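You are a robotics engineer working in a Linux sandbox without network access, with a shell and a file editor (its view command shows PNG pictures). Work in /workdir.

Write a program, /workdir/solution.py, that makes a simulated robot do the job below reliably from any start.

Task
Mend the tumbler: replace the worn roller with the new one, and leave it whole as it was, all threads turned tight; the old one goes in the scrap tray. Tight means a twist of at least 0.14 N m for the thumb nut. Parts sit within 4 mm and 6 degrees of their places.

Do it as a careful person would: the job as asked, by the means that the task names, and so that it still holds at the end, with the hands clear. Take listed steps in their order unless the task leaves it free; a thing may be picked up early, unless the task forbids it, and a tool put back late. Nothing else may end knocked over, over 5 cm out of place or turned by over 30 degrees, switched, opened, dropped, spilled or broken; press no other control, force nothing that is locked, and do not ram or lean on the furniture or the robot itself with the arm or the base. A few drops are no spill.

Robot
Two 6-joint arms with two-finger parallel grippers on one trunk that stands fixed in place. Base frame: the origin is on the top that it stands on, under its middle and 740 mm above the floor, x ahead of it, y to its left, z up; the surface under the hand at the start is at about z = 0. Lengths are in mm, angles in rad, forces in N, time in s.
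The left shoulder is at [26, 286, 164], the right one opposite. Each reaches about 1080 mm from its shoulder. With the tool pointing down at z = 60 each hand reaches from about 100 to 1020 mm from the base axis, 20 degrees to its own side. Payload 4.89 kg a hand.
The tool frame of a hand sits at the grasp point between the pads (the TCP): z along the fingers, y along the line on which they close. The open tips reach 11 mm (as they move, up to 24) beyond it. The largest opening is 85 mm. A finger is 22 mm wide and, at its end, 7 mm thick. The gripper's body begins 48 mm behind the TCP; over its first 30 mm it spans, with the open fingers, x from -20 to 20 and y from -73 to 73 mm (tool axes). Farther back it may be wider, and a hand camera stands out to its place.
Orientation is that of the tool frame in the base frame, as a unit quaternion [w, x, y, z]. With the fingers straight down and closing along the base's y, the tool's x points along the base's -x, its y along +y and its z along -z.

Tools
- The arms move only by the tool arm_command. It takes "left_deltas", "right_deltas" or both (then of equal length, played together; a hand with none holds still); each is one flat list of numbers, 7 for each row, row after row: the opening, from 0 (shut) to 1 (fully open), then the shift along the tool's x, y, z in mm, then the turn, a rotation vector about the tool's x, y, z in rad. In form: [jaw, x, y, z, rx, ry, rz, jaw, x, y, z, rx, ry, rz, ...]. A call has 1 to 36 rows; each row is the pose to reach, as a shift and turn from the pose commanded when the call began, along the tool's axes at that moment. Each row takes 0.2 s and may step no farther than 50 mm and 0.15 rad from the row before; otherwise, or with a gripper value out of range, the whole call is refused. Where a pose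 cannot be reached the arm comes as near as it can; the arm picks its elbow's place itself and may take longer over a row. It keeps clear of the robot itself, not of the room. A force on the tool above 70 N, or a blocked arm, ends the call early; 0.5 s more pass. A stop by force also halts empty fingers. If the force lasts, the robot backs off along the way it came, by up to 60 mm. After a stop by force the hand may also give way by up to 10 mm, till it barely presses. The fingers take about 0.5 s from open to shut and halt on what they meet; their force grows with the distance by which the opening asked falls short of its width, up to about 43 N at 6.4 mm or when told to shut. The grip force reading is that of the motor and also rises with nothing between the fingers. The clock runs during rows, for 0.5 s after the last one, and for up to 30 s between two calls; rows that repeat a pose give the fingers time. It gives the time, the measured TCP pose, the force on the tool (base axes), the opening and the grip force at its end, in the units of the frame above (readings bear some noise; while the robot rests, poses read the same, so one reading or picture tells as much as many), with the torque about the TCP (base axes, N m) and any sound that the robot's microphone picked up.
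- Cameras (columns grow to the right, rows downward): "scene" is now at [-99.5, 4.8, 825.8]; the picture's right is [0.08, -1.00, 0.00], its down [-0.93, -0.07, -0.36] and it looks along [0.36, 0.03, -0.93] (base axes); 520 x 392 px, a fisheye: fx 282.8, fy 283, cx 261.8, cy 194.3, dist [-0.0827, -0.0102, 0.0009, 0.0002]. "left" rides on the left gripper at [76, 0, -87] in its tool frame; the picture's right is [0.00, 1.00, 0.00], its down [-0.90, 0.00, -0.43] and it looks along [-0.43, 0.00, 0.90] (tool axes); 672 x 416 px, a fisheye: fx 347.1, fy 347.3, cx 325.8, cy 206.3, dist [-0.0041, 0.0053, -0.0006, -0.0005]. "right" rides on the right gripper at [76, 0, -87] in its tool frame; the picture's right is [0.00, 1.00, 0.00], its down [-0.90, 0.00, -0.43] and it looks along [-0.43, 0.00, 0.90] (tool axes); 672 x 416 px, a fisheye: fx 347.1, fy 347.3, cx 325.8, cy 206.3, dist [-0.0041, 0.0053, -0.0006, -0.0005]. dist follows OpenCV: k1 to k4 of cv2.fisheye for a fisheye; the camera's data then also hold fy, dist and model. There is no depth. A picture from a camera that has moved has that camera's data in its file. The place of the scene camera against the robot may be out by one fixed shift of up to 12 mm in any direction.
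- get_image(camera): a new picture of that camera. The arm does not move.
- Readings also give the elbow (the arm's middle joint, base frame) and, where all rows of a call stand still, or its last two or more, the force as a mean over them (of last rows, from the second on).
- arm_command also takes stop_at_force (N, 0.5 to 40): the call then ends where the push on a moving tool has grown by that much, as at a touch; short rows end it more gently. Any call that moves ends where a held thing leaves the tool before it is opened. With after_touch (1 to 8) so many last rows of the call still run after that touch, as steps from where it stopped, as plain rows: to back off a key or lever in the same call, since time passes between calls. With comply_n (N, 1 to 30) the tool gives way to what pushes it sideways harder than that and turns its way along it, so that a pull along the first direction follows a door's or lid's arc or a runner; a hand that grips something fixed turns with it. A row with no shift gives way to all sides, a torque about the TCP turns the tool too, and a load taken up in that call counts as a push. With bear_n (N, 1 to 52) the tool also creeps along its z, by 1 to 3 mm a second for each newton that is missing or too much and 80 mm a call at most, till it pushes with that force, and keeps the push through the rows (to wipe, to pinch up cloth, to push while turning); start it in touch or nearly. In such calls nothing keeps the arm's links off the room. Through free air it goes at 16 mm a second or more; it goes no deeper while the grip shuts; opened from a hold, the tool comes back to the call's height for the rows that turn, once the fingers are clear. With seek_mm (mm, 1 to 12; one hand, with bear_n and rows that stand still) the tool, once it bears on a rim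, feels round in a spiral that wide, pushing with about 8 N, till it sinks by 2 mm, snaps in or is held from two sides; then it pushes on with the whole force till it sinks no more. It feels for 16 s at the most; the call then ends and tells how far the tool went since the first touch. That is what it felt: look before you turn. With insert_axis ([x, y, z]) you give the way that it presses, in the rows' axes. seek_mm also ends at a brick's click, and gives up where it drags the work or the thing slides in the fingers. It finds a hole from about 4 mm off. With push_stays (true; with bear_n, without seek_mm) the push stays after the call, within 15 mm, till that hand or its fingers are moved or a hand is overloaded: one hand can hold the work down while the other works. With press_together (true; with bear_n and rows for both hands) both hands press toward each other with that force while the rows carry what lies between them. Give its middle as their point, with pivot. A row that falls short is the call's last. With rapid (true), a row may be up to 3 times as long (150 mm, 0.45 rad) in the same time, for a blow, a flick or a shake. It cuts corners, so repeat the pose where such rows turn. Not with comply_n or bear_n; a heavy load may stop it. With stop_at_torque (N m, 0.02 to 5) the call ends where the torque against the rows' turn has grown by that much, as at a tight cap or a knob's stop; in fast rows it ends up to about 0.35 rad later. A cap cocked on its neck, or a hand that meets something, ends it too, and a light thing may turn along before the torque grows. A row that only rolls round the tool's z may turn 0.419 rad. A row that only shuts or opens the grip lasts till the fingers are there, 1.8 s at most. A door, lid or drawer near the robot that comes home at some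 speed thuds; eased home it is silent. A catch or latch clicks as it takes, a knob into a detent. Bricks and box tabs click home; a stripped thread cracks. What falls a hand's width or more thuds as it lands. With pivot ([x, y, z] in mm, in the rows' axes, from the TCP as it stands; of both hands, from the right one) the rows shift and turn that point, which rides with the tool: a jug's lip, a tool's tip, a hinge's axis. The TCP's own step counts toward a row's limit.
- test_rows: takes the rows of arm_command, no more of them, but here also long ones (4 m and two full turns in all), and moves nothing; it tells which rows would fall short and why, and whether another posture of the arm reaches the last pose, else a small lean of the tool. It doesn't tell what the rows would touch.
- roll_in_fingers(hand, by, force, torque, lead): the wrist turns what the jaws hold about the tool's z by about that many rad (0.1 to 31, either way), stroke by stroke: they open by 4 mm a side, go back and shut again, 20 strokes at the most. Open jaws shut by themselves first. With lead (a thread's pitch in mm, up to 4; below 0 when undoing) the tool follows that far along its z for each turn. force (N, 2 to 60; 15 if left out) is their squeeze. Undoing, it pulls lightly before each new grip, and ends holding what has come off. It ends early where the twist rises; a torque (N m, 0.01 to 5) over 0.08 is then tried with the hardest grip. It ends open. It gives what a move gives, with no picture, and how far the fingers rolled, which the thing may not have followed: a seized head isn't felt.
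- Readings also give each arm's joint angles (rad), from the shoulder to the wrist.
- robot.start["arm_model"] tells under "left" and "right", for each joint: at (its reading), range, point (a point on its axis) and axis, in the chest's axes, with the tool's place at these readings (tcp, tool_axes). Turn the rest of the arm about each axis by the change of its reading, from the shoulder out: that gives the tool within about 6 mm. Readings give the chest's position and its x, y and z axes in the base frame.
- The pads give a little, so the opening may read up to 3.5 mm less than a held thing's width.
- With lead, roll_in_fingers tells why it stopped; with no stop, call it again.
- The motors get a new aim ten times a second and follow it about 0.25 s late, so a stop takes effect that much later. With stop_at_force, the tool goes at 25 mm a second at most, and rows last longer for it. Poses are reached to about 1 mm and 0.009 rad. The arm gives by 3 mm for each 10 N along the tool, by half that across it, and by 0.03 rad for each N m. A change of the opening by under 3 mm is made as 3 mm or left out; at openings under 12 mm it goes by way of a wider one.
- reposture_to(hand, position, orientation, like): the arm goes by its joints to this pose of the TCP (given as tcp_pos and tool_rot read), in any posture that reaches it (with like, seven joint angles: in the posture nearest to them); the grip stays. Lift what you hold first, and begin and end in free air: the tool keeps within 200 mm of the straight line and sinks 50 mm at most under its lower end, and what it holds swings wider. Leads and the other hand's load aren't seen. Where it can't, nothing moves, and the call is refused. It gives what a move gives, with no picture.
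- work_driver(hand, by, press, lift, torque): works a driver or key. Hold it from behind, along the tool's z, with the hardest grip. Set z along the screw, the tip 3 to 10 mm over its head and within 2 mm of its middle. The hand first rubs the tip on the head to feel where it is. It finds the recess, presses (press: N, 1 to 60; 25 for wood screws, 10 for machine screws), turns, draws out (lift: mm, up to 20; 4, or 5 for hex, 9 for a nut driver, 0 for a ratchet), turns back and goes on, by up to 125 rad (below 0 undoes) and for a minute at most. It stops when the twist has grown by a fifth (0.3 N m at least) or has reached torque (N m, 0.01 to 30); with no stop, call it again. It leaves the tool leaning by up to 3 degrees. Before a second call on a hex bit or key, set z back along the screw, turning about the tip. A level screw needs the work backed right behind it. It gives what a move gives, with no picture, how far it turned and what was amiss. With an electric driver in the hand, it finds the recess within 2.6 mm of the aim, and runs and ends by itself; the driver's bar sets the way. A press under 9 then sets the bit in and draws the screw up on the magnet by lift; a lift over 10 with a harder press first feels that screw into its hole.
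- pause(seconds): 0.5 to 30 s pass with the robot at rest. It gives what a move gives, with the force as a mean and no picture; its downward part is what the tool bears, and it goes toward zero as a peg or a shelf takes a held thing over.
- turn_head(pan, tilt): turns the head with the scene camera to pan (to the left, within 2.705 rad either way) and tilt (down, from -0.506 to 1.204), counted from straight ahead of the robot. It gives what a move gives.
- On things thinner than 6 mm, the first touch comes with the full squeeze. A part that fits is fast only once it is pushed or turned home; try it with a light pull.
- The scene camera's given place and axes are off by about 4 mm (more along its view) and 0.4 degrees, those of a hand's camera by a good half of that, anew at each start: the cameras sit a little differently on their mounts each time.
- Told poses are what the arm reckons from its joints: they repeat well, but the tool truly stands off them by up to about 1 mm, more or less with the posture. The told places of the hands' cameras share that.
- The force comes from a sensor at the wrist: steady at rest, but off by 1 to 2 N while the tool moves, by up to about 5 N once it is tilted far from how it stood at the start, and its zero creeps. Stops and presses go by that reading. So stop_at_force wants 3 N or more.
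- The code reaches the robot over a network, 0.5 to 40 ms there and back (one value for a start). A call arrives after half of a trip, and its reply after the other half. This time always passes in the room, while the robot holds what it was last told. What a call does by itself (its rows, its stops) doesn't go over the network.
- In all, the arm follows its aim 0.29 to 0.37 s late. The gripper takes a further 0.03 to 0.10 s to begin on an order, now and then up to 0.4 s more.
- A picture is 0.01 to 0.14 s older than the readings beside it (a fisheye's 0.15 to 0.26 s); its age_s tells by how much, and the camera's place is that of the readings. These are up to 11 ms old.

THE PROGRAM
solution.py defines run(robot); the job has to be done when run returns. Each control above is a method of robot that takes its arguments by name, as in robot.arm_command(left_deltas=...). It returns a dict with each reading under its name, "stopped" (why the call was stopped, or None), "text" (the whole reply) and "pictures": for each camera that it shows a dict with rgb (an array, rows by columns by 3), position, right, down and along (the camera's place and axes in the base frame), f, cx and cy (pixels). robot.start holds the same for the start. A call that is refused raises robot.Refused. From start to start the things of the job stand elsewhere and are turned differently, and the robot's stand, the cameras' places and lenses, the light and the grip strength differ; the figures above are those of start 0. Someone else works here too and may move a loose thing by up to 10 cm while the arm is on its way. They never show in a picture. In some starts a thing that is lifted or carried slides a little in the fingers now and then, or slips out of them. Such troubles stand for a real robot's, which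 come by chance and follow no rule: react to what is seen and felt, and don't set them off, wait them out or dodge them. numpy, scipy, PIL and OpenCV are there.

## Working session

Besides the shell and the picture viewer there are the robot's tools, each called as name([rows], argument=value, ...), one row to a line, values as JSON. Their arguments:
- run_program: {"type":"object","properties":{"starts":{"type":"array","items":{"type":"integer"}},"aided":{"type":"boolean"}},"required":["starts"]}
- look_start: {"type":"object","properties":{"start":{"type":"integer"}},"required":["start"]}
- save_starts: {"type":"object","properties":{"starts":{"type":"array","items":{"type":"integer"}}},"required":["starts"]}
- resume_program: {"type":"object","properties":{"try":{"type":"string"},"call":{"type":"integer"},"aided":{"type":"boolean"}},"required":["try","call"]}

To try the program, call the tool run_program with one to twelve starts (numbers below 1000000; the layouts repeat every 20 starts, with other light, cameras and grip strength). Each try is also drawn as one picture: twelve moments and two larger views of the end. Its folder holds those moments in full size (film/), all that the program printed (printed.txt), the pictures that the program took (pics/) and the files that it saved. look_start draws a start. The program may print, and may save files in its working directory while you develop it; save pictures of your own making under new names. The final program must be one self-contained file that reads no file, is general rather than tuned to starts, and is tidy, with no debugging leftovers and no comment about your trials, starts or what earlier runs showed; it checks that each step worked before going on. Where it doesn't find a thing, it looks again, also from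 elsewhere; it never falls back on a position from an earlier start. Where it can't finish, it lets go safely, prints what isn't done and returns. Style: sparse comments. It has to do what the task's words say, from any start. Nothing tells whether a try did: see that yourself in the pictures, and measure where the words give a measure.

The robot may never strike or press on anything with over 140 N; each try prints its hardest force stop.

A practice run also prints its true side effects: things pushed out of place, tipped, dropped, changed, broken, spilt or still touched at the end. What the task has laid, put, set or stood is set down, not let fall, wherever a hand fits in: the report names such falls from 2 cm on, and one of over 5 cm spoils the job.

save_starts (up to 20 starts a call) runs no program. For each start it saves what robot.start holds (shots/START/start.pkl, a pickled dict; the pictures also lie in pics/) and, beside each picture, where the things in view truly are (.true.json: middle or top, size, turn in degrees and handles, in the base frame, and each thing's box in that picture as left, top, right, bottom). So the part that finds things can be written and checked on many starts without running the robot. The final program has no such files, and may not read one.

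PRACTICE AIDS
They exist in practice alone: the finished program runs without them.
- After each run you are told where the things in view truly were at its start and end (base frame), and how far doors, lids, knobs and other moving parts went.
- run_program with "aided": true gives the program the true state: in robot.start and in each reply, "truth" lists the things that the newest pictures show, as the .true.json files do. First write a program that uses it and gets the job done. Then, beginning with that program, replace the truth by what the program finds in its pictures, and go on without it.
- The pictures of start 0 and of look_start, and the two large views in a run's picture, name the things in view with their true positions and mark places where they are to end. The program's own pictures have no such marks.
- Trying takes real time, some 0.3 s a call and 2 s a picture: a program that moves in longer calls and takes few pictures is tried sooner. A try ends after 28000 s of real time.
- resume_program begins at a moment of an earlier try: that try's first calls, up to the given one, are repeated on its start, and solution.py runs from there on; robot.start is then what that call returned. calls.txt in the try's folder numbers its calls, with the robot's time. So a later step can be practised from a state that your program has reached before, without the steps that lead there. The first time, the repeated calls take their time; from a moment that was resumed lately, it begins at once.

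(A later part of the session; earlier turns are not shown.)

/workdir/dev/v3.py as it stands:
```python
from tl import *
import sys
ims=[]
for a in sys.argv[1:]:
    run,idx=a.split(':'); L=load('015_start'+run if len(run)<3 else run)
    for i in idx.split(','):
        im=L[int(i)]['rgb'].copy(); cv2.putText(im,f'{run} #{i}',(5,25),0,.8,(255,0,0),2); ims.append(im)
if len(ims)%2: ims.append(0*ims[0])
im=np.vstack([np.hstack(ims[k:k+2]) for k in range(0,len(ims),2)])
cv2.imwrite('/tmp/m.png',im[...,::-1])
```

run_program(starts=[2,4,5,9,11,13,16,18,19,12], aided=true)

```text
start 2: the program ran to its end; ended at 2409 s after 769 calls; force stops 0; side effects: none; picture: runs/027_start2/film.png
truly, at the start (base frame, mm): rock tumbler base middle [190.0, 2.0, 51.0], turned -66.0 degrees; black idle roller middle [208.0, 15.0, 70.0], turned -66.0 degrees; new roller middle [198.0, 231.0, 16.0], turned -44.0 degrees; bearing keeper middle [162.0, 63.0, 83.0], turned -66.0 degrees; bearing keeper middle [213.0, -50.0, 83.0], turned -66.0 degrees; tumbler barrel middle [188.0, 6.0, 101.0], turned -66.0 degrees; thumb nut middle [213.0, -50.0, 97.0], turned -66.0 degrees; worn roller middle [170.0, -7.0, 70.0], turned -66.0 degrees; scrap tray top [351.0, 215.0, 4.0], turned -90.0 degrees; leaflet middle [559.0, -24.0, 133.0], turned -86.0 degrees; scrap tray middle [351.0, 215.0, 14.0], turned -90.0 degrees; label feeder middle [272.0, 665.0, 38.0], turned -90.0 degrees; address label middle [232.0, 665.0, 75.0], turned -90.0 degrees; roller cradle middle [245.0, 196.0, 13.0], turned -105.0 degrees
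truly, at the end (base frame, mm): rock tumbler base middle [189.0, 1.0, 51.0], turned -66.0 degrees; black idle roller middle [207.0, 15.0, 70.0], turned -66.0 degrees; new roller middle [169.0, -7.0, 70.0], turned -66.0 degrees; bearing keeper middle [162.0, 63.0, 83.0], turned -66.0 degrees; bearing keeper middle [212.0, -51.0, 83.0], turned 114.0 degrees; tumbler barrel middle [411.0, -150.0, 32.0], turned 48.0 degrees; thumb nut middle [386.0, -86.0, 10.0], turned -179.0 degrees; thumb nut middle [368.0, -68.0, 10.0], turned -97.0 degrees; worn roller middle [352.0, 218.0, 16.0], turned 90.0 degrees; scrap tray top [351.0, 215.0, 4.0], turned -90.0 degrees; purple amethyst sprig middle [438.0, -440.0, 36.0], turned -90.0 degrees; orange carnelian sprig middle [377.0, -440.0, 36.0], turned -90.0 degrees; red garnet sprig middle [438.0, -500.0, 36.0], turned -90.0 degrees; green aventurine sprig middle [377.0, -500.0, 36.0], turned -90.0 degrees; orange carnelian sprig middle [316.0, -440.0, 36.0], turned -90.0 degrees; yellow citrine sprig middle [316.0, -500.0, 36.0], turned -90.0 degrees
install thumb nut: the fingers met something; install thumb nut: the fingers met something; install thumb nut: the fingers met something; install thumb nut: the fingers met something; install thumb nut: the fingers met something; Stopped: too many tries have failed. Not done: install thumb nut, tigh

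start 4: the program ran to its end; ended at 1503 s after 439 calls; force stops 0; side effects: tumbler worn was dropped, not set down; picture: runs/027_start4/film.png
truly, at the start (base frame, mm): rock tumbler base middle [359.0, -83.0, 51.0], turned -94.0 degrees; black idle roller middle [381.0, -80.0, 70.0], turned -94.0 degrees; new roller middle [176.0, 83.0, 12.0], turned -5.0 degrees; bearing keeper middle [364.0, -16.0, 83.0], turned -94.0 degrees; bearing keeper middle [355.0, -141.0, 83.0], turned -94.0 degrees; tumbler barrel middle [359.0, -78.0, 101.0], turned -94.0 degrees; thumb nut middle [364.0, -17.0, 97.0], turned -94.0 degrees; thumb nut middle [355.0, -140.0, 97.0], turned -94.0 degrees; worn roller middle [337.0, -82.0, 70.0], turned -94.0 degrees; scrap tray top [401.0, 165.0, 4.0], turned -90.0 degrees; leaflet middle [585.0, -95.0, 133.0], turned -88.0 degrees; scrap tray middle [401.0, 165.0, 14.0], turned -90.0 degrees; purple amethyst sprig middle [488.0, -490.0, 36.0], turned -90.0 degrees; leaflet middle [630.0, -600.0, 133.0], turned -90.0 degrees; orange carnelian sprig middle [427.0, -490.0, 36.0], turned -90.0 degrees; red garnet sprig middle [488.0, -550.0, 36.0], turned -90.0 degrees
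truly, at the end (base frame, mm): rock tumbler base middle [357.0, -84.0, 51.0], turned -94.0 degrees; black idle roller middle [379.0, -80.0, 70.0], turned -94.0 degrees; new roller middle [334.0, -81.0, 70.0], turned -94.0 degrees; bearing keeper middle [362.0, -16.0, 83.0], turned -94.0 degrees; bearing keeper middle [353.0, -141.0, 83.0], turned -94.0 degrees; tumbler barrel middle [356.0, -80.0, 100.0], turned -94.0 degrees; thumb nut middle [362.0, -17.0, 97.0], turned -102.0 degrees; thumb nut middle [352.0, -141.0, 97.0], turned 95.0 degrees; worn roller middle [384.0, 107.0, 28.0], turned -91.0 degrees; scrap tray top [401.0, 167.0, 4.0], turned -90.0 degrees; orange carnelian sprig middle [427.0, -490.0, 36.0], turned -90.0 degrees; orange carnelian sprig middle [366.0, -490.0, 36.0], turned -90.0 degrees; purple amethyst sprig middle [488.0, -490.0, 36.0], turned -90.0 degrees; green aventurine sprig middle [305.0, -490.0, 36.0], turned -90.0 degrees; green aventurine sprig middle [427.0, -550.0, 36.0], turned -90.0 degrees; yellow citrine sprig middle [366.0, -550.0, 36.0], turned -90.0 degrees
remove barrel: injected drop; remove worn roller: injected drop; install keeper: injected drop; install thumb nut: it slipped out of the fingers; install barrel: injected drop; The tumbler is mended.

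start 5: the program ran to its end; ended at 1203 s after 375 calls; force stops 0; side effects: none; picture: runs/027_start5/film.png
truly, at the start (base frame, mm): rock tumbler base middle [264.0, -80.0, 51.0], turned -82.0 degrees; black idle roller middle [286.0, -73.0, 70.0], turned -82.0 degrees; new roller middle [379.0, -80.0, 12.0], turned 95.0 degrees; bearing keeper middle [256.0, -14.0, 83.0], turned -82.0 degrees; bearing keeper middle [272.0, -137.0, 83.0], turned -82.0 degrees; tumbler barrel middle [264.0, -75.0, 101.0], turned -82.0 degrees; thumb nut middle [256.0, -14.0, 97.0], turned -82.0 degrees; thumb nut middle [272.0, -137.0, 97.0], turned -82.0 degrees; worn roller middle [243.0, -83.0, 70.0], turned -82.0 degrees; scrap tray top [401.0, 165.0, 4.0], turned -90.0 degrees; scrap tray middle [401.0, 165.0, 14.0], turned -90.0 degrees; purple amethyst sprig middle [488.0, -490.0, 36.0], turned -90.0 degrees; orange carnelian sprig middle [427.0, -490.0, 36.0], turned -90.0 degrees; leaflet middle [593.0, -108.0, 133.0], turned -87.0 degrees; red garnet sprig middle [488.0, -550.0, 36.0], turned -90.0 degrees; orange carnelian sprig middle [366.0, -490.0, 36.0], turned -90.0 degrees
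truly, at the end (base frame, mm): rock tumbler base middle [263.0, -81.0, 51.0], turned -83.0 degrees; black idle roller middle [284.0, -73.0, 70.0], turned -83.0 degrees; new roller middle [241.0, -83.0, 70.0], turned -83.0 degrees; bearing keeper middle [404.0, 51.0, 8.0], turned 76.0 degrees; bearing keeper middle [320.0, -240.0, 12.0], turned -90.0 degrees; tumbler barrel middle [403.0, -344.0, 32.0], turned 0.0 degrees; thumb nut middle [422.0, -280.0, 10.0], turned 0.0 degrees; thumb nut middle [425.0, -231.0, 10.0], turned -90.0 degrees; worn roller middle [402.0, 163.0, 16.0], turned -90.0 degrees; scrap tray top [401.0, 166.0, 4.0], turned -90.0 degrees; orange carnelian sprig middle [427.0, -490.0, 36.0], turned -90.0 degrees; orange carnelian sprig middle [366.0, -490.0, 36.0], turned -90.0 degrees; purple amethyst sprig middle [488.0, -490.0, 36.0], turned -90.0 degrees; green aventurine sprig middle [305.0, -490.0, 36.0], turned -90.0 degrees; green aventurine sprig middle [427.0, -550.0, 36.0], turned -90.0 degrees; yellow citrine sprig middle [366.0, -550.0, 36.0], turned -90.0 degrees
install keeper: the fingers met something; install keeper: the fingers met something; install keeper: the fingers met something; install keeper: the fingers met something; install keeper: the fingers met something; Stopped: too many tries have failed. Not done: install keeper, install

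start 9: the program ran to its end; ended at 1300 s after 348 calls; force stops 0; side effects: none; picture: runs/027_start9/film.png
truly, at the start (base frame, mm): rock tumbler base middle [217.0, -13.0, 51.0], turned -89.0 degrees; black idle roller middle [239.0, -8.0, 70.0], turned -89.0 degrees; new roller middle [221.0, 187.0, 17.0], turned 161.0 degrees; bearing keeper middle [216.0, 54.0, 83.0], turned -89.0 degrees; bearing keeper middle [218.0, -70.0, 83.0], turned -89.0 degrees; tumbler barrel middle [217.0, -8.0, 101.0], turned -89.0 degrees; thumb nut middle [216.0, 54.0, 97.0], turned -89.0 degrees; thumb nut middle [218.0, -70.0, 97.0], turned -89.0 degrees; worn roller middle [195.0, -13.0, 70.0], turned -89.0 degrees; scrap tray top [416.0, 99.0, 4.0], turned 83.0 degrees; leaflet middle [615.0, -87.0, 133.0], turned -90.0 degrees; steel parts tray middle [351.0, -295.0, 7.0], turned -90.0 degrees; purple amethyst sprig middle [488.0, -490.0, 36.0], turned -90.0 degrees; orange carnelian sprig middle [427.0, -490.0, 36.0], turned -90.0 degrees; orange carnelian sprig middle [366.0, -490.0, 36.0], turned -90.0 degrees; scrap tray middle [416.0, 99.0, 14.0], turned 83.0 degrees
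truly, at the end (base frame, mm): rock tumbler base middle [216.0, -14.0, 51.0], turned -90.0 degrees; black idle roller middle [238.0, -9.0, 70.0], turned -90.0 degrees; new roller middle [193.0, -14.0, 70.0], turned -90.0 degrees; bearing keeper middle [215.0, 53.0, 83.0], turned -89.0 degrees; bearing keeper middle [216.0, -71.0, 83.0], turned -89.0 degrees; tumbler barrel middle [216.0, -8.0, 100.0], turned -90.0 degrees; thumb nut middle [215.0, 53.0, 97.0], turned 80.0 degrees; thumb nut middle [216.0, -71.0, 97.0], turned -50.0 degrees; worn roller middle [415.0, 104.0, 16.0], turned 83.0 degrees; scrap tray top [416.0, 99.0, 4.0], turned 83.0 degrees; orange carnelian sprig middle [427.0, -490.0, 36.0], turned -90.0 degrees; orange carnelian sprig middle [366.0, -490.0, 36.0], turned -90.0 degrees; purple amethyst sprig middle [488.0, -490.0, 36.0], turned -90.0 degrees; green aventurine sprig middle [305.0, -490.0, 36.0], turned -90.0 degrees; green aventurine sprig middle [427.0, -550.0, 36.0], turned -90.0 degrees; yellow citrine sprig middle [366.0, -550.0, 36.0], turned -90.0 degrees
remove barrel: injected drop; remove thumb nut: injected drop; remove worn roller: injected drop; install keeper: injected drop; The tumbler is mended.

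start 11: the program ran to its end; ended at 1122 s after 373 calls; force stops 0; side effects: none; picture: runs/027_start11/film.png
truly, at the start (base frame, mm): rock tumbler base middle [197.0, -89.0, 51.0], turned -78.0 degrees; black idle roller middle [217.0, -80.0, 70.0], turned -78.0 degrees; new roller middle [161.0, 156.0, 12.0], turned 79.0 degrees; bearing keeper middle [183.0, -23.0, 83.0], turned -78.0 degrees; bearing keeper middle [208.0, -145.0, 83.0], turned -78.0 degrees; tumbler barrel middle [196.0, -84.0, 101.0], turned -78.0 degrees; thumb nut middle [208.0, -145.0, 97.0], turned -78.0 degrees; worn roller middle [175.0, -93.0, 70.0], turned -78.0 degrees; scrap tray top [351.0, 165.0, 4.0], turned -90.0 degrees; leaflet middle [532.0, -54.0, 133.0], turned -86.0 degrees; scrap tray middle [351.0, 165.0, 14.0], turned -90.0 degrees; purple amethyst sprig middle [438.0, -490.0, 36.0], turned -90.0 degrees; orange carnelian sprig middle [377.0, -490.0, 36.0], turned -90.0 degrees; steel parts tray middle [301.0, -295.0, 7.0], turned -90.0 degrees; red garnet sprig middle [438.0, -550.0, 36.0], turned -90.0 degrees; leaflet middle [580.0, -600.0, 133.0], turned -90.0 degrees
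truly, at the end (base frame, mm): rock tumbler base middle [191.0, -92.0, 51.0], turned -75.0 degrees; black idle roller middle [212.0, -83.0, 70.0], turned -75.0 degrees; new roller middle [154.0, 7.0, 12.0], turned 15.0 degrees; bearing keeper middle [299.0, -269.0, 12.0], turned -91.0 degrees; bearing keeper middle [245.0, -232.0, 12.0], turned -110.0 degrees; tumbler barrel middle [303.0, -340.0, 32.0], turned -17.0 degrees; thumb nut middle [379.0, -296.0, 10.0], turned 90.0 degrees; thumb nut middle [375.0, -244.0, 10.0], turned -1.0 degrees; worn roller middle [352.0, 163.0, 16.0], turned -90.0 degrees; scrap tray top [351.0, 165.0, 4.0], turned -90.0 degrees; purple amethyst sprig middle [438.0, -490.0, 36.0], turned -90.0 degrees; orange carnelian sprig middle [377.0, -490.0, 36.0], turned -90.0 degrees; orange carnelian sprig middle [316.0, -490.0, 36.0], turned -90.0 degrees; red garnet sprig middle [438.0, -550.0, 36.0], turned -90.0 degrees; green aventurine sprig middle [377.0, -550.0, 36.0], turned -90.0 degrees; yellow citrine sprig middle [316.0, -550.0, 36.0], turned -90.0 degrees
install new roller: the fingers met something; install new roller: the fingers met something; install new roller: the fingers met something; install new roller: the fingers met something; install new roller: the fingers met something; Stopped: too many tries have failed. Not done: install new roller, ins

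start 13: the program ran to its end; ended at 1534 s after 440 calls; force stops 0; side effects: none; picture: runs/027_start13/film.png
truly, at the start (base frame, mm): rock tumbler base middle [187.0, -21.0, 51.0], turned -110.0 degrees; black idle roller middle [210.0, -24.0, 70.0], turned -110.0 degrees; new roller middle [387.0, -52.0, 12.0], turned 126.0 degrees; bearing keeper middle [211.0, 42.0, 83.0], turned -110.0 degrees; bearing keeper middle [168.0, -74.0, 83.0], turned -110.0 degrees; tumbler barrel middle [189.0, -16.0, 101.0], turned -110.0 degrees; thumb nut middle [211.0, 42.0, 97.0], turned -110.0 degrees; thumb nut middle [168.0, -74.0, 97.0], turned -110.0 degrees; worn roller middle [167.0, -13.0, 70.0], turned -110.0 degrees; scrap tray top [401.0, 165.0, 4.0], turned -90.0 degrees; leaflet middle [582.0, -38.0, 133.0], turned -91.0 degrees; scrap tray middle [401.0, 165.0, 14.0], turned -90.0 degrees; purple amethyst sprig middle [488.0, -490.0, 36.0], turned -90.0 degrees; orange carnelian sprig middle [427.0, -490.0, 36.0], turned -90.0 degrees; leaflet middle [630.0, -600.0, 133.0], turned -90.0 degrees; steel parts tray middle [351.0, -295.0, 7.0], turned -90.0 degrees
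truly, at the end (base frame, mm): rock tumbler base middle [186.0, -21.0, 51.0], turned -111.0 degrees; black idle roller middle [209.0, -24.0, 70.0], turned -111.0 degrees; new roller middle [166.0, -13.0, 70.0], turned -111.0 degrees; bearing keeper middle [211.0, 42.0, 83.0], turned -110.0 degrees; bearing keeper middle [166.0, -75.0, 83.0], turned -111.0 degrees; tumbler barrel middle [188.0, -18.0, 100.0], turned -111.0 degrees; thumb nut middle [210.0, 41.0, 97.0], turned -131.0 degrees; thumb nut middle [166.0, -75.0, 97.0], turned 165.0 degrees; worn roller middle [401.0, 160.0, 16.0], turned -90.0 degrees; scrap tray top [401.0, 165.0, 4.0], turned -90.0 degrees; orange carnelian sprig middle [427.0, -490.0, 36.0], turned -90.0 degrees; orange carnelian sprig middle [366.0, -490.0, 36.0], turned -90.0 degrees; purple amethyst sprig middle [488.0, -490.0, 36.0], turned -90.0 degrees; green aventurine sprig middle [305.0, -490.0, 36.0], turned -90.0 degrees; green aventurine sprig middle [427.0, -550.0, 36.0], turned -90.0 degrees; yellow citrine sprig middle [366.0, -550.0, 36.0], turned -90.0 degrees
remove thumb nut: injected drop; remove keeper: injected drop; remove worn roller: injected drop; install keeper: injected drop; The tumbler is mended.

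start 16: the program ran to its end; ended at 844 s after 289 calls; force stops 0; side effects: none; picture: runs/027_start16/film.png
truly, at the start (base frame, mm): rock tumbler base middle [279.0, -58.0, 51.0], turned -86.0 degrees; black idle roller middle [301.0, -52.0, 70.0], turned -86.0 degrees; new roller middle [188.0, 163.0, 12.0], turned 52.0 degrees; bearing keeper middle [274.0, 9.0, 83.0], turned -85.0 degrees; bearing keeper middle [284.0, -116.0, 83.0], turned -86.0 degrees; tumbler barrel middle [279.0, -53.0, 101.0], turned -86.0 degrees; thumb nut middle [274.0, 8.0, 97.0], turned -86.0 degrees; thumb nut middle [284.0, -115.0, 97.0], turned -86.0 degrees; worn roller middle [258.0, -60.0, 70.0], turned -86.0 degrees; scrap tray top [401.0, 165.0, 4.0], turned -90.0 degrees; steel parts tray middle [351.0, -295.0, 7.0], turned -90.0 degrees; leaflet middle [585.0, 58.0, 133.0], turned -98.0 degrees; purple amethyst sprig middle [488.0, -490.0, 36.0], turned -90.0 degrees; orange carnelian sprig middle [427.0, -490.0, 36.0], turned -90.0 degrees; orange carnelian sprig middle [366.0, -490.0, 36.0], turned -90.0 degrees; red garnet sprig middle [488.0, -550.0, 36.0], turned -90.0 degrees
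truly, at the end (base frame, mm): rock tumbler base middle [278.0, -59.0, 51.0], turned -86.0 degrees; black idle roller middle [300.0, -53.0, 70.0], turned -86.0 degrees; new roller middle [188.0, 163.0, 12.0], turned 52.0 degrees; bearing keeper middle [273.0, 8.0, 83.0], turned -86.0 degrees; bearing keeper middle [282.0, -116.0, 83.0], turned -86.0 degrees; tumbler barrel middle [349.0, -336.0, 32.0], turned -21.0 degrees; thumb nut middle [422.0, -280.0, 10.0], turned 180.0 degrees; thumb nut middle [282.0, -116.0, 103.0], turned 95.0 degrees; worn roller middle [256.0, -60.0, 70.0], turned -86.0 degrees; scrap tray top [401.0, 165.0, 4.0], turned -90.0 degrees; orange carnelian sprig middle [427.0, -490.0, 36.0], turned -90.0 degrees; orange carnelian sprig middle [366.0, -490.0, 36.0], turned -90.0 degrees; purple amethyst sprig middle [488.0, -490.0, 36.0], turned -90.0 degrees; green aventurine sprig middle [305.0, -490.0, 36.0], turned -90.0 degrees; green aventurine sprig middle [427.0, -550.0, 36.0], turned -90.0 degrees; yellow citrine sprig middle [366.0, -550.0, 36.0], turned -90.0 degrees
remove keeper: the fingers did not close on it; remove keeper: the fingers did not close on it; remove keeper: the fingers did not close on it; remove keeper: the fingers did not close on it; remove keeper: the fingers did not close on it; Stopped: too many tries have failed. Not done: remove keeper, remove k

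start 18: the program ran to its end; ended at 1680 s after 490 calls; force stops 0; side effects: none; picture: runs/027_start18/film.png
truly, at the start (base frame, mm): rock tumbler base middle [389.0, -57.0, 51.0], turned -82.0 degrees; black idle roller middle [410.0, -49.0, 70.0], turned -82.0 degrees; new roller middle [211.0, 156.0, 12.0], turned 69.0 degrees; bearing keeper middle [379.0, 10.0, 83.0], turned -82.0 degrees; bearing keeper middle [397.0, -114.0, 83.0], turned -82.0 degrees; tumbler barrel middle [388.0, -52.0, 101.0], turned -82.0 degrees; thumb nut middle [379.0, 9.0, 97.0], turned -82.0 degrees; thumb nut middle [397.0, -113.0, 97.0], turned -82.0 degrees; worn roller middle [367.0, -60.0, 70.0], turned -82.0 degrees; scrap tray top [401.0, 165.0, 4.0], turned -90.0 degrees; leaflet middle [593.0, -93.0, 133.0], turned -90.0 degrees; steel parts tray middle [351.0, -295.0, 7.0], turned -90.0 degrees; purple amethyst sprig middle [488.0, -490.0, 36.0], turned -90.0 degrees; orange carnelian sprig middle [427.0, -490.0, 36.0], turned -90.0 degrees; orange carnelian sprig middle [366.0, -490.0, 36.0], turned -90.0 degrees; scrap tray middle [401.0, 165.0, 14.0], turned -90.0 degrees
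truly, at the end (base frame, mm): rock tumbler base middle [386.0, -58.0, 51.0], turned -82.0 degrees; black idle roller middle [407.0, -50.0, 70.0], turned -82.0 degrees; new roller middle [364.0, -60.0, 70.0], turned -82.0 degrees; bearing keeper middle [377.0, 9.0, 83.0], turned 97.0 degrees; bearing keeper middle [394.0, -115.0, 83.0], turned -82.0 degrees; tumbler barrel middle [385.0, -52.0, 100.0], turned -82.0 degrees; thumb nut middle [377.0, 9.0, 97.0], turned -12.0 degrees; thumb nut middle [394.0, -114.0, 97.0], turned -101.0 degrees; worn roller middle [388.0, 138.0, 25.0], turned 73.0 degrees; scrap tray top [401.0, 165.0, 4.0], turned -90.0 degrees; orange carnelian sprig middle [427.0, -490.0, 36.0], turned -90.0 degrees; orange carnelian sprig middle [366.0, -490.0, 36.0], turned -90.0 degrees; purple amethyst sprig middle [488.0, -490.0, 36.0], turned -90.0 degrees; green aventurine sprig middle [305.0, -490.0, 36.0], turned -90.0 degrees; green aventurine sprig middle [427.0, -550.0, 36.0], turned -90.0 degrees; yellow citrine sprig middle [366.0, -550.0, 36.0], turned -90.0 degrees
install new roller: injected drop; install keeper: injected drop; install keeper: the fingers met something; install keeper: the fingers met something; install keeper: it does not come to rest in the tray; The tumbler is mended.

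start 19: the program ran to its end; ended at 1409 s after 375 calls; force stops 0; side effects: tumbler worn was dropped, not set down; picture: runs/027_start19/film.png
truly, at the start (base frame, mm): rock tumbler base middle [225.0, -81.0, 51.0], turned -131.0 degrees; black idle roller middle [245.0, -92.0, 70.0], turned -131.0 degrees; new roller middle [116.0, 141.0, 12.0], turned -109.0 degrees; bearing keeper middle [269.0, -30.0, 83.0], turned -131.0 degrees; bearing keeper middle [188.0, -125.0, 83.0], turned -131.0 degrees; tumbler barrel middle [229.0, -78.0, 101.0], turned -131.0 degrees; thumb nut middle [269.0, -30.0, 97.0], turned -131.0 degrees; thumb nut middle [188.0, -125.0, 97.0], turned -131.0 degrees; worn roller middle [209.0, -67.0, 70.0], turned -131.0 degrees; scrap tray top [301.0, 165.0, 4.0], turned -90.0 degrees; leaflet middle [509.0, 24.0, 133.0], turned -88.0 degrees; purple amethyst sprig middle [388.0, -490.0, 36.0], turned -90.0 degrees; orange carnelian sprig middle [327.0, -490.0, 36.0], turned -90.0 degrees; steel parts tray middle [251.0, -295.0, 7.0], turned -90.0 degrees; red garnet sprig middle [388.0, -550.0, 36.0], turned -90.0 degrees; leaflet middle [530.0, -600.0, 133.0], turned -90.0 degrees
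truly, at the end (base frame, mm): rock tumbler base middle [224.0, -82.0, 51.0], turned -131.0 degrees; black idle roller middle [243.0, -93.0, 70.0], turned -131.0 degrees; new roller middle [207.0, -67.0, 70.0], turned -131.0 degrees; bearing keeper middle [268.0, -31.0, 83.0], turned -132.0 degrees; bearing keeper middle [186.0, -125.0, 83.0], turned -131.0 degrees; tumbler barrel middle [227.0, -78.0, 100.0], turned -131.0 degrees; thumb nut middle [268.0, -31.0, 97.0], turned -41.0 degrees; thumb nut middle [186.0, -124.0, 97.0], turned 138.0 degrees; worn roller middle [270.0, 99.0, 38.0], turned 129.0 degrees; scrap tray top [303.0, 165.0, 4.0], turned -90.0 degrees; purple amethyst sprig middle [388.0, -490.0, 36.0], turned -90.0 degrees; orange carnelian sprig middle [327.0, -490.0, 36.0], turned -90.0 degrees; red garnet sprig middle [388.0, -550.0, 36.0], turned -90.0 degrees; green aventurine sprig middle [327.0, -550.0, 36.0], turned -90.0 degrees; orange carnelian sprig middle [266.0, -490.0, 36.0], turned -90.0 degrees; leaflet middle [530.0, -600.0, 133.0], turned -90.0 degrees
remove thumb nut: injected drop; remove worn roller: injected drop; install keeper: injected drop; The tumbler is mended.

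start 12: the program ran to its end; ended at 1989 s after 715 calls; force stops 0; side effects: none; picture: runs/027_start12/film.png
truly, at the start (base frame, mm): rock tumbler base middle [140.0, -16.0, 51.0], turned -78.0 degrees; black idle roller middle [160.0, -7.0, 70.0], turned -78.0 degrees; new roller middle [220.0, 191.0, 16.0], turned -22.0 degrees; bearing keeper middle [126.0, 49.0, 83.0], turned -78.0 degrees; bearing keeper middle [152.0, -72.0, 83.0], turned -78.0 degrees; tumbler barrel middle [139.0, -11.0, 101.0], turned -78.0 degrees; thumb nut middle [152.0, -72.0, 97.0], turned -78.0 degrees; worn roller middle [118.0, -21.0, 70.0], turned -78.0 degrees; scrap tray top [368.0, -14.0, 4.0], turned 82.0 degrees; leaflet middle [542.0, -21.0, 133.0], turned -91.0 degrees; scrap tray middle [368.0, -14.0, 14.0], turned 82.0 degrees; steel parts tray middle [301.0, -295.0, 7.0], turned -90.0 degrees; purple amethyst sprig middle [438.0, -490.0, 36.0], turned -90.0 degrees; orange carnelian sprig middle [377.0, -490.0, 36.0], turned -90.0 degrees
truly, at the end (base frame, mm): rock tumbler base middle [138.0, -17.0, 51.0], turned -78.0 degrees; black idle roller middle [158.0, -7.0, 70.0], turned -78.0 degrees; new roller middle [116.0, -22.0, 70.0], turned -78.0 degrees; bearing keeper middle [125.0, 49.0, 83.0], turned -76.0 degrees; bearing keeper middle [149.0, -73.0, 83.0], turned -78.0 degrees; tumbler barrel middle [312.0, -272.0, 32.0], turned -16.0 degrees; thumb nut middle [125.0, 49.0, 97.0], turned -100.0 degrees; thumb nut middle [381.0, -230.0, 10.0], turned 179.0 degrees; worn roller middle [368.0, -12.0, 16.0], turned 82.0 degrees; scrap tray top [368.0, -14.0, 4.0], turned 82.0 degrees; purple amethyst sprig middle [438.0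, -490.0, 36.0], turned -90.0 degrees; orange carnelian sprig middle [377.0, -490.0, 36.0], turned -90.0 degrees; orange carnelian sprig middle [316.0, -490.0, 36.0], turned -90.0 degrees; red garnet sprig middle [438.0, -550.0, 36.0], turned -90.0 degrees; green aventurine sprig middle [377.0, -550.0, 36.0], turned -90.0 degrees; yellow citrine sprig middle [316.0, -550.0, 36.0], turned -90.0 degrees
install thumb nut: the fingers did not close on it; install thumb nut: the fingers did not close on it; install thumb nut: the fingers did not close on it; install thumb nut: the fingers did not close on it; install thumb nut: the fingers did not close on it; Stopped: too many tries have failed. Not done: locate thumb nut, insta
```

```bash
cd /workdir/runs; f(){ sed 's/| row.*//; s/ q \[[^]]*\]//' | cut -c1-135; }; for s in 4 18 19; do echo "-- $s"; grep -A3 "INJECTED drop worn" 027_start$s/out.txt | grep sight | cut -c1-150; grep -A4 "== inspect" 027_start$s/out.txt | grep "sight worn" | cut -c1-150; done; echo "-- 16"; grep -A6 "INJECTED drop thumb" 027_start16/out.txt | cut -c1-150; echo "-- 5";  grep -A12 "INJECTED drop keeper" 027_start5/out.txt | tail -11 | f; echo "-- 11"; grep -A14 "INJECTED drop new" 027_start11/out.txt | f
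```

```text
-- 4
  627 #26 sight worn roller True q [0.0, 0.52, '..', 6, 0.52] [382.9 112.2  20.3] err [-1.2  0.3 -6.6] -1 tilt 12/15
  1498 #83 sight worn roller True q [0.66] [383.3 110.8  25.3] err [-0.8 -1.  -1.3] -1 tilt 17/15
-- 18
  1675 #88 sight worn roller True q [0.7] [387.  133.8  25.5] err [0.5 0.5 0. ] -0 tilt 5/55
-- 19
  1404 #70 sight worn roller True q [0.53] [273.3  96.2  28.4] err [ 0.1  1.  -9.3] 0 tilt 4/67
-- 16
INJECTED drop thumb nut [ 285.4 -144.4  142.6    3.    -0.     0. ]
remove thumb nut: injected drop
315 == locate thumb nut
  315 #14 sight thumb nut False q [0.0, 0.07, '..', 15, 0.18] [ 315.2 -186.5  123.7] err [ 32.2 -70.5  20.7] 0 tilt 0/0
  322 #15 sight thumb nut True q [0.76, 0.1, '..', 13, 0.77] [293.  -88.3  61. ] err [ 10.   27.7 -42. ] 0 tilt 90/0
322 == remove thumb nut
  326 #16 sight tumbler True q [0.62] [278.4 -53.9  -0.2] err [-0.3  0.1 -0.2] -0 tilt 0/0
-- 5
730 == locate keeper
  739 #34 sight keeper True [404.6  52.2   8. ] err [0.6 1.2 0. ] 1 tilt 90/90
  752 #35 sight keeper False [404.6  52.2   8. ] err [0.6 1.2 0. ] 1 tilt 90/90
752 == install keeper
  769 #36 sight keeper True [404.5  51.6   8. ] err [0.5 0.6 0. ] 1 tilt 90/90
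   783 r [404.3  51.2  51.7] f [ 0.3 -1.2  0.9] gap 20.9 
install keeper: the fingers met something
783 == install keeper
  791 #37 sight keeper True [405.2  56.    8. ] err [1.2 5.  0. ] 0 tilt 90/90
   806 r [405.   55.8  38.6] f [ 1.4 -0.6  1.5] gap 84.1 
install keeper: the fingers met something
-- 11
INJECTED drop new roller [161.5  29.7 143.4   0.    0.    0. ]
install new roller: injected drop
688 == locate new roller
  698 #30 sight new roller False [188.  -23.2 128.8] err [ -1.7 -42.8 116.9] -43 tilt 1/104
  704 #31 sight new roller True [190.8  15.9  12.9] err [ 1.7 -0.   1.1] -0 tilt 2/104
704 == install new roller
   726 l [248.2  41.5  33.5] f [ 1.7 -0.7 -0.6] gap 0.0 
  732 #32 sight new roller True [155.2   8.3  12. ] err [ 0.1 -0.5  0.2] 0 tilt 2/152
  738 #33 sight new roller True [155.8   8.6  10.4] err [ 0.6 -0.2 -1.3] 0 tilt 3/152
   748 l [117.2  -0.9  73. ] f [ 0.4 -0.3  0.8] gap 31.4 
install new roller: the fingers met something
748 == install new roller
   770 r [243.3  37.3  32.5] f [ 0.6  0.4 -0.5] gap 0.0 
  777 #34 sight new roller True [150.2   5.1  14.5] err [ 2.  -0.6  2.3] 1 tilt 2/148
  784 #35 sight new roller True [150.    6.8  10. ] err [ 1.8  1.1 -2. ] 1 tilt 0/148
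```

```bash
cd /workdir/runs; f(){ sed 's/| row.*//' | cut -c1-150; }; for s in 2 12; do echo "-- $s"; grep "INJ\|^[a-z].*: " 027_start$s/out.txt | grep -v "injected drop" | cut -c1-50 | uniq -c; done; echo; grep -m1 -B7 "install thumb nut: the fingers" 027_start2/out.txt | f; echo;  grep -m1 -B9 "install thumb nut: the fingers did" 027_start12/out.txt | f
```

```text
-- 2
      1 INJECTED drop keeper [ 257.9 -160.1  148.9    0.1 
      1 INJECTED drop new roller [185.9  69.6 148.6  -1.  
      2 install keeper: it slipped out of the fingers
      2 install keeper: the fingers did not close on it
     15 install thumb nut: the fingers met something
-- 12
      1 INJECTED drop barrel [ 315.1 -289.5  155.    -0.2 
      1 INJECTED drop worn roller [141.5 -17.9 149.7  -1.1
      1 INJECTED drop new roller [186.9 133.3 151.2  -0.7 
      2 install keeper: the fingers met something
      1 INJECTED drop keeper [ 327.8 -350.4   95.4   -0.  
      1 install keeper: it does not come to rest in the tr
      1 install keeper: the arm fell short
      1 remove keeper: it does not come to rest in the tra
      2 install thumb nut: the fingers did not close on it
      1 install thumb nut: the fingers met something
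      9 install thumb nut: the fingers did not close on it

  2138 #145 sight tumbler True q [0.56] [186.3   6.1  -0.1] err [-0.6  0.5 -0.1] 0 tilt 0/0
  2138 #145 sight keeper True q [0.54] [61.9 -0.2 82.1] err [-0.6  0.5 -1. ] 0 tilt 0/0
2138 == install thumb nut
  2142 #146 sight thumb nut True q [0.08, 0.07, '..', 10, 0.46] [ 443.4 -132.3   14.5] err [ 76.4 -64.3   4.5] 0 tilt 90/0
  2145 #147 sight thumb nut True q [0.04, 0.04, '..', 10, 0.85] [386.5 -85.4  10. ] err [ 0.5  0.6 -0. ] 0 tilt 0/180
  2148 #148 sight thumb nut True q [0.75, 0.75] [386.3 -85.1  10. ] err [ 0.3  0.9 -0. ] 0 tilt 0/180
   2156 r [383.4 -88.5  39.4] f [-0.3 -1.6  1.6] gap 31.5 
install thumb nut: the fingers met something

  #101 around thumb nut right [] yaw 0.20 [ 0.   1.6  0.   0.  20.9  0. ] err [ 0.5 -0.8  0.4] 0 tilt 0/0
   1579 r [125.   48.8 120.1] f [ 0.2  0.  -0.3] gap 32.8 |  ['fingers rolled: 17.453', 'strokes: 7']
   1642 r [124.5  48.3 117.5] f [ 1.1  0.3 -0.3] gap 32.8 |  ['fingers rolled: 15.708', 'strokes: 6']
   1677 r [124.6  48.3 116.5] f [ 0.1  0.5 -0.5] gap 33.1 | the twist at the wrist rose to the torque asked for ['fingers rolled: 4.381', 'strokes: 4'
  1678 #102 sight tumbler True q [0.57] [137.2 -12.2  -0.1] err [ 0.2 -0.1 -0.1] -0 tilt 0/0
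  1678 #102 sight thumb nut True q [0.58] [-61.9   0.   97.5] err [-0.3 -0.5  0.3] 0 tilt 0/0
1678 == install thumb nut
  1683 #103 sight thumb nut True q [0.76, 0.73] [ 375.2 -228.5   10. ] err [ 0.2 -0.5  0. ] 0 tilt 0/0
  #104 around thumb nut right [0.61, 0.63] yaw 0.01 [ 0.   4.7 -0.   0.  20.9  0. ] err [ 0.5 -0.6  0. ] 0 tilt 0/0
install thumb nut: the fingers did not close on it
```

```bash
cd /workdir/dev; python v3.py 027_start4:83 027_start18:88 027_start19:70 027_start16:15 027_start5:34 027_start11:33 027_start2:148 027_start12:104; python -c "
import cv2; m=cv2.imread('/tmp/m.png'); cv2.imwrite('/tmp/m.png',cv2.resize(m,None,fx=.85,fy=.85))"; cd ../runs; f(){ sed 's/| row.*//' | cut -c1-140; }; grep -A7 "INJECTED drop worn" 027_start1[89]/out.txt -h | grep "sight\|==" | f; grep "==\|^[a-z].*: " 027_start2/out.txt | awk '{$1=($2=="==")?"":$1; print}' | cut -c1-50 | uniq -c | tr '\n' ';' | tr -s ' ' | cut -c1-1100
```

```text
638 == locate worn roller
  638 #26 sight worn roller True q [0.0, 0.59, '..', 6, 0.59] [386.1 134.2  23.3] err [-0.4  1.  -2. ] -0 tilt 3/55
638 == install new roller
  646 #27 sight new roller True q [0.67] [210.  152.4  12.1] err [0.8 1.1 0.2] -0 tilt 1/2
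636 == locate worn roller
  636 #26 sight worn roller False q [0.0, 0.23, '..', 6, 0.25] [301.4 165.  132.3] err [31.4 71.  94.3] -39 tilt 0/67
  644 #27 sight worn roller True q [0.05, 0.53, '..', 12, 0.53] [272.7  92.9  23. ] err [ -0.4  -2.2 -14.8] -0 tilt 2/67
644 == install new roller
  651 #28 sight new roller True q [0.67] [117.2 146.   12.2] err [-0.4  0.3  0.5] -0 tilt 3/2
 1 == calibrate left; 1 == calibrate right; 1 == locate parts tray; 1 == locate scrap tray; 1 == locate new roller; 1 == remove barrel; 2 == remove thumb nut; 1 == remove keeper; 1 remove keeper: injected drop; 1 == locate keeper; 1 == remove keeper; 1 == remove worn roller; 1 == install new roller; 1 install new roller: injected drop; 1 == locate new roller; 1 == install new roller; 3 == install keeper; 1 install keeper: it slipped out of the fingers; 1 == locate keeper; 2 == install keeper; 1 install keeper: it slipped out of the fingers; 1 == locate keeper; 1 == install keeper; 1 install keeper: the fingers did not close on it; 1 == locate keeper; 1 == install keeper; 1 install keeper: the fingers did not close on it; 1 == locate keeper; 6 == install keeper; 1 == install thumb nut; 1 install thumb nut: the fingers met something; 1 == install thumb nut; 1 install thumb nut: the fingers met something; 1 == install thumb nut; 1 install thumb nut: the fingers met something; 1 == install thumb nut; 1 install thumb nut: the fingers met something; 1 == install thumb nut; 1 install thumb 
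```

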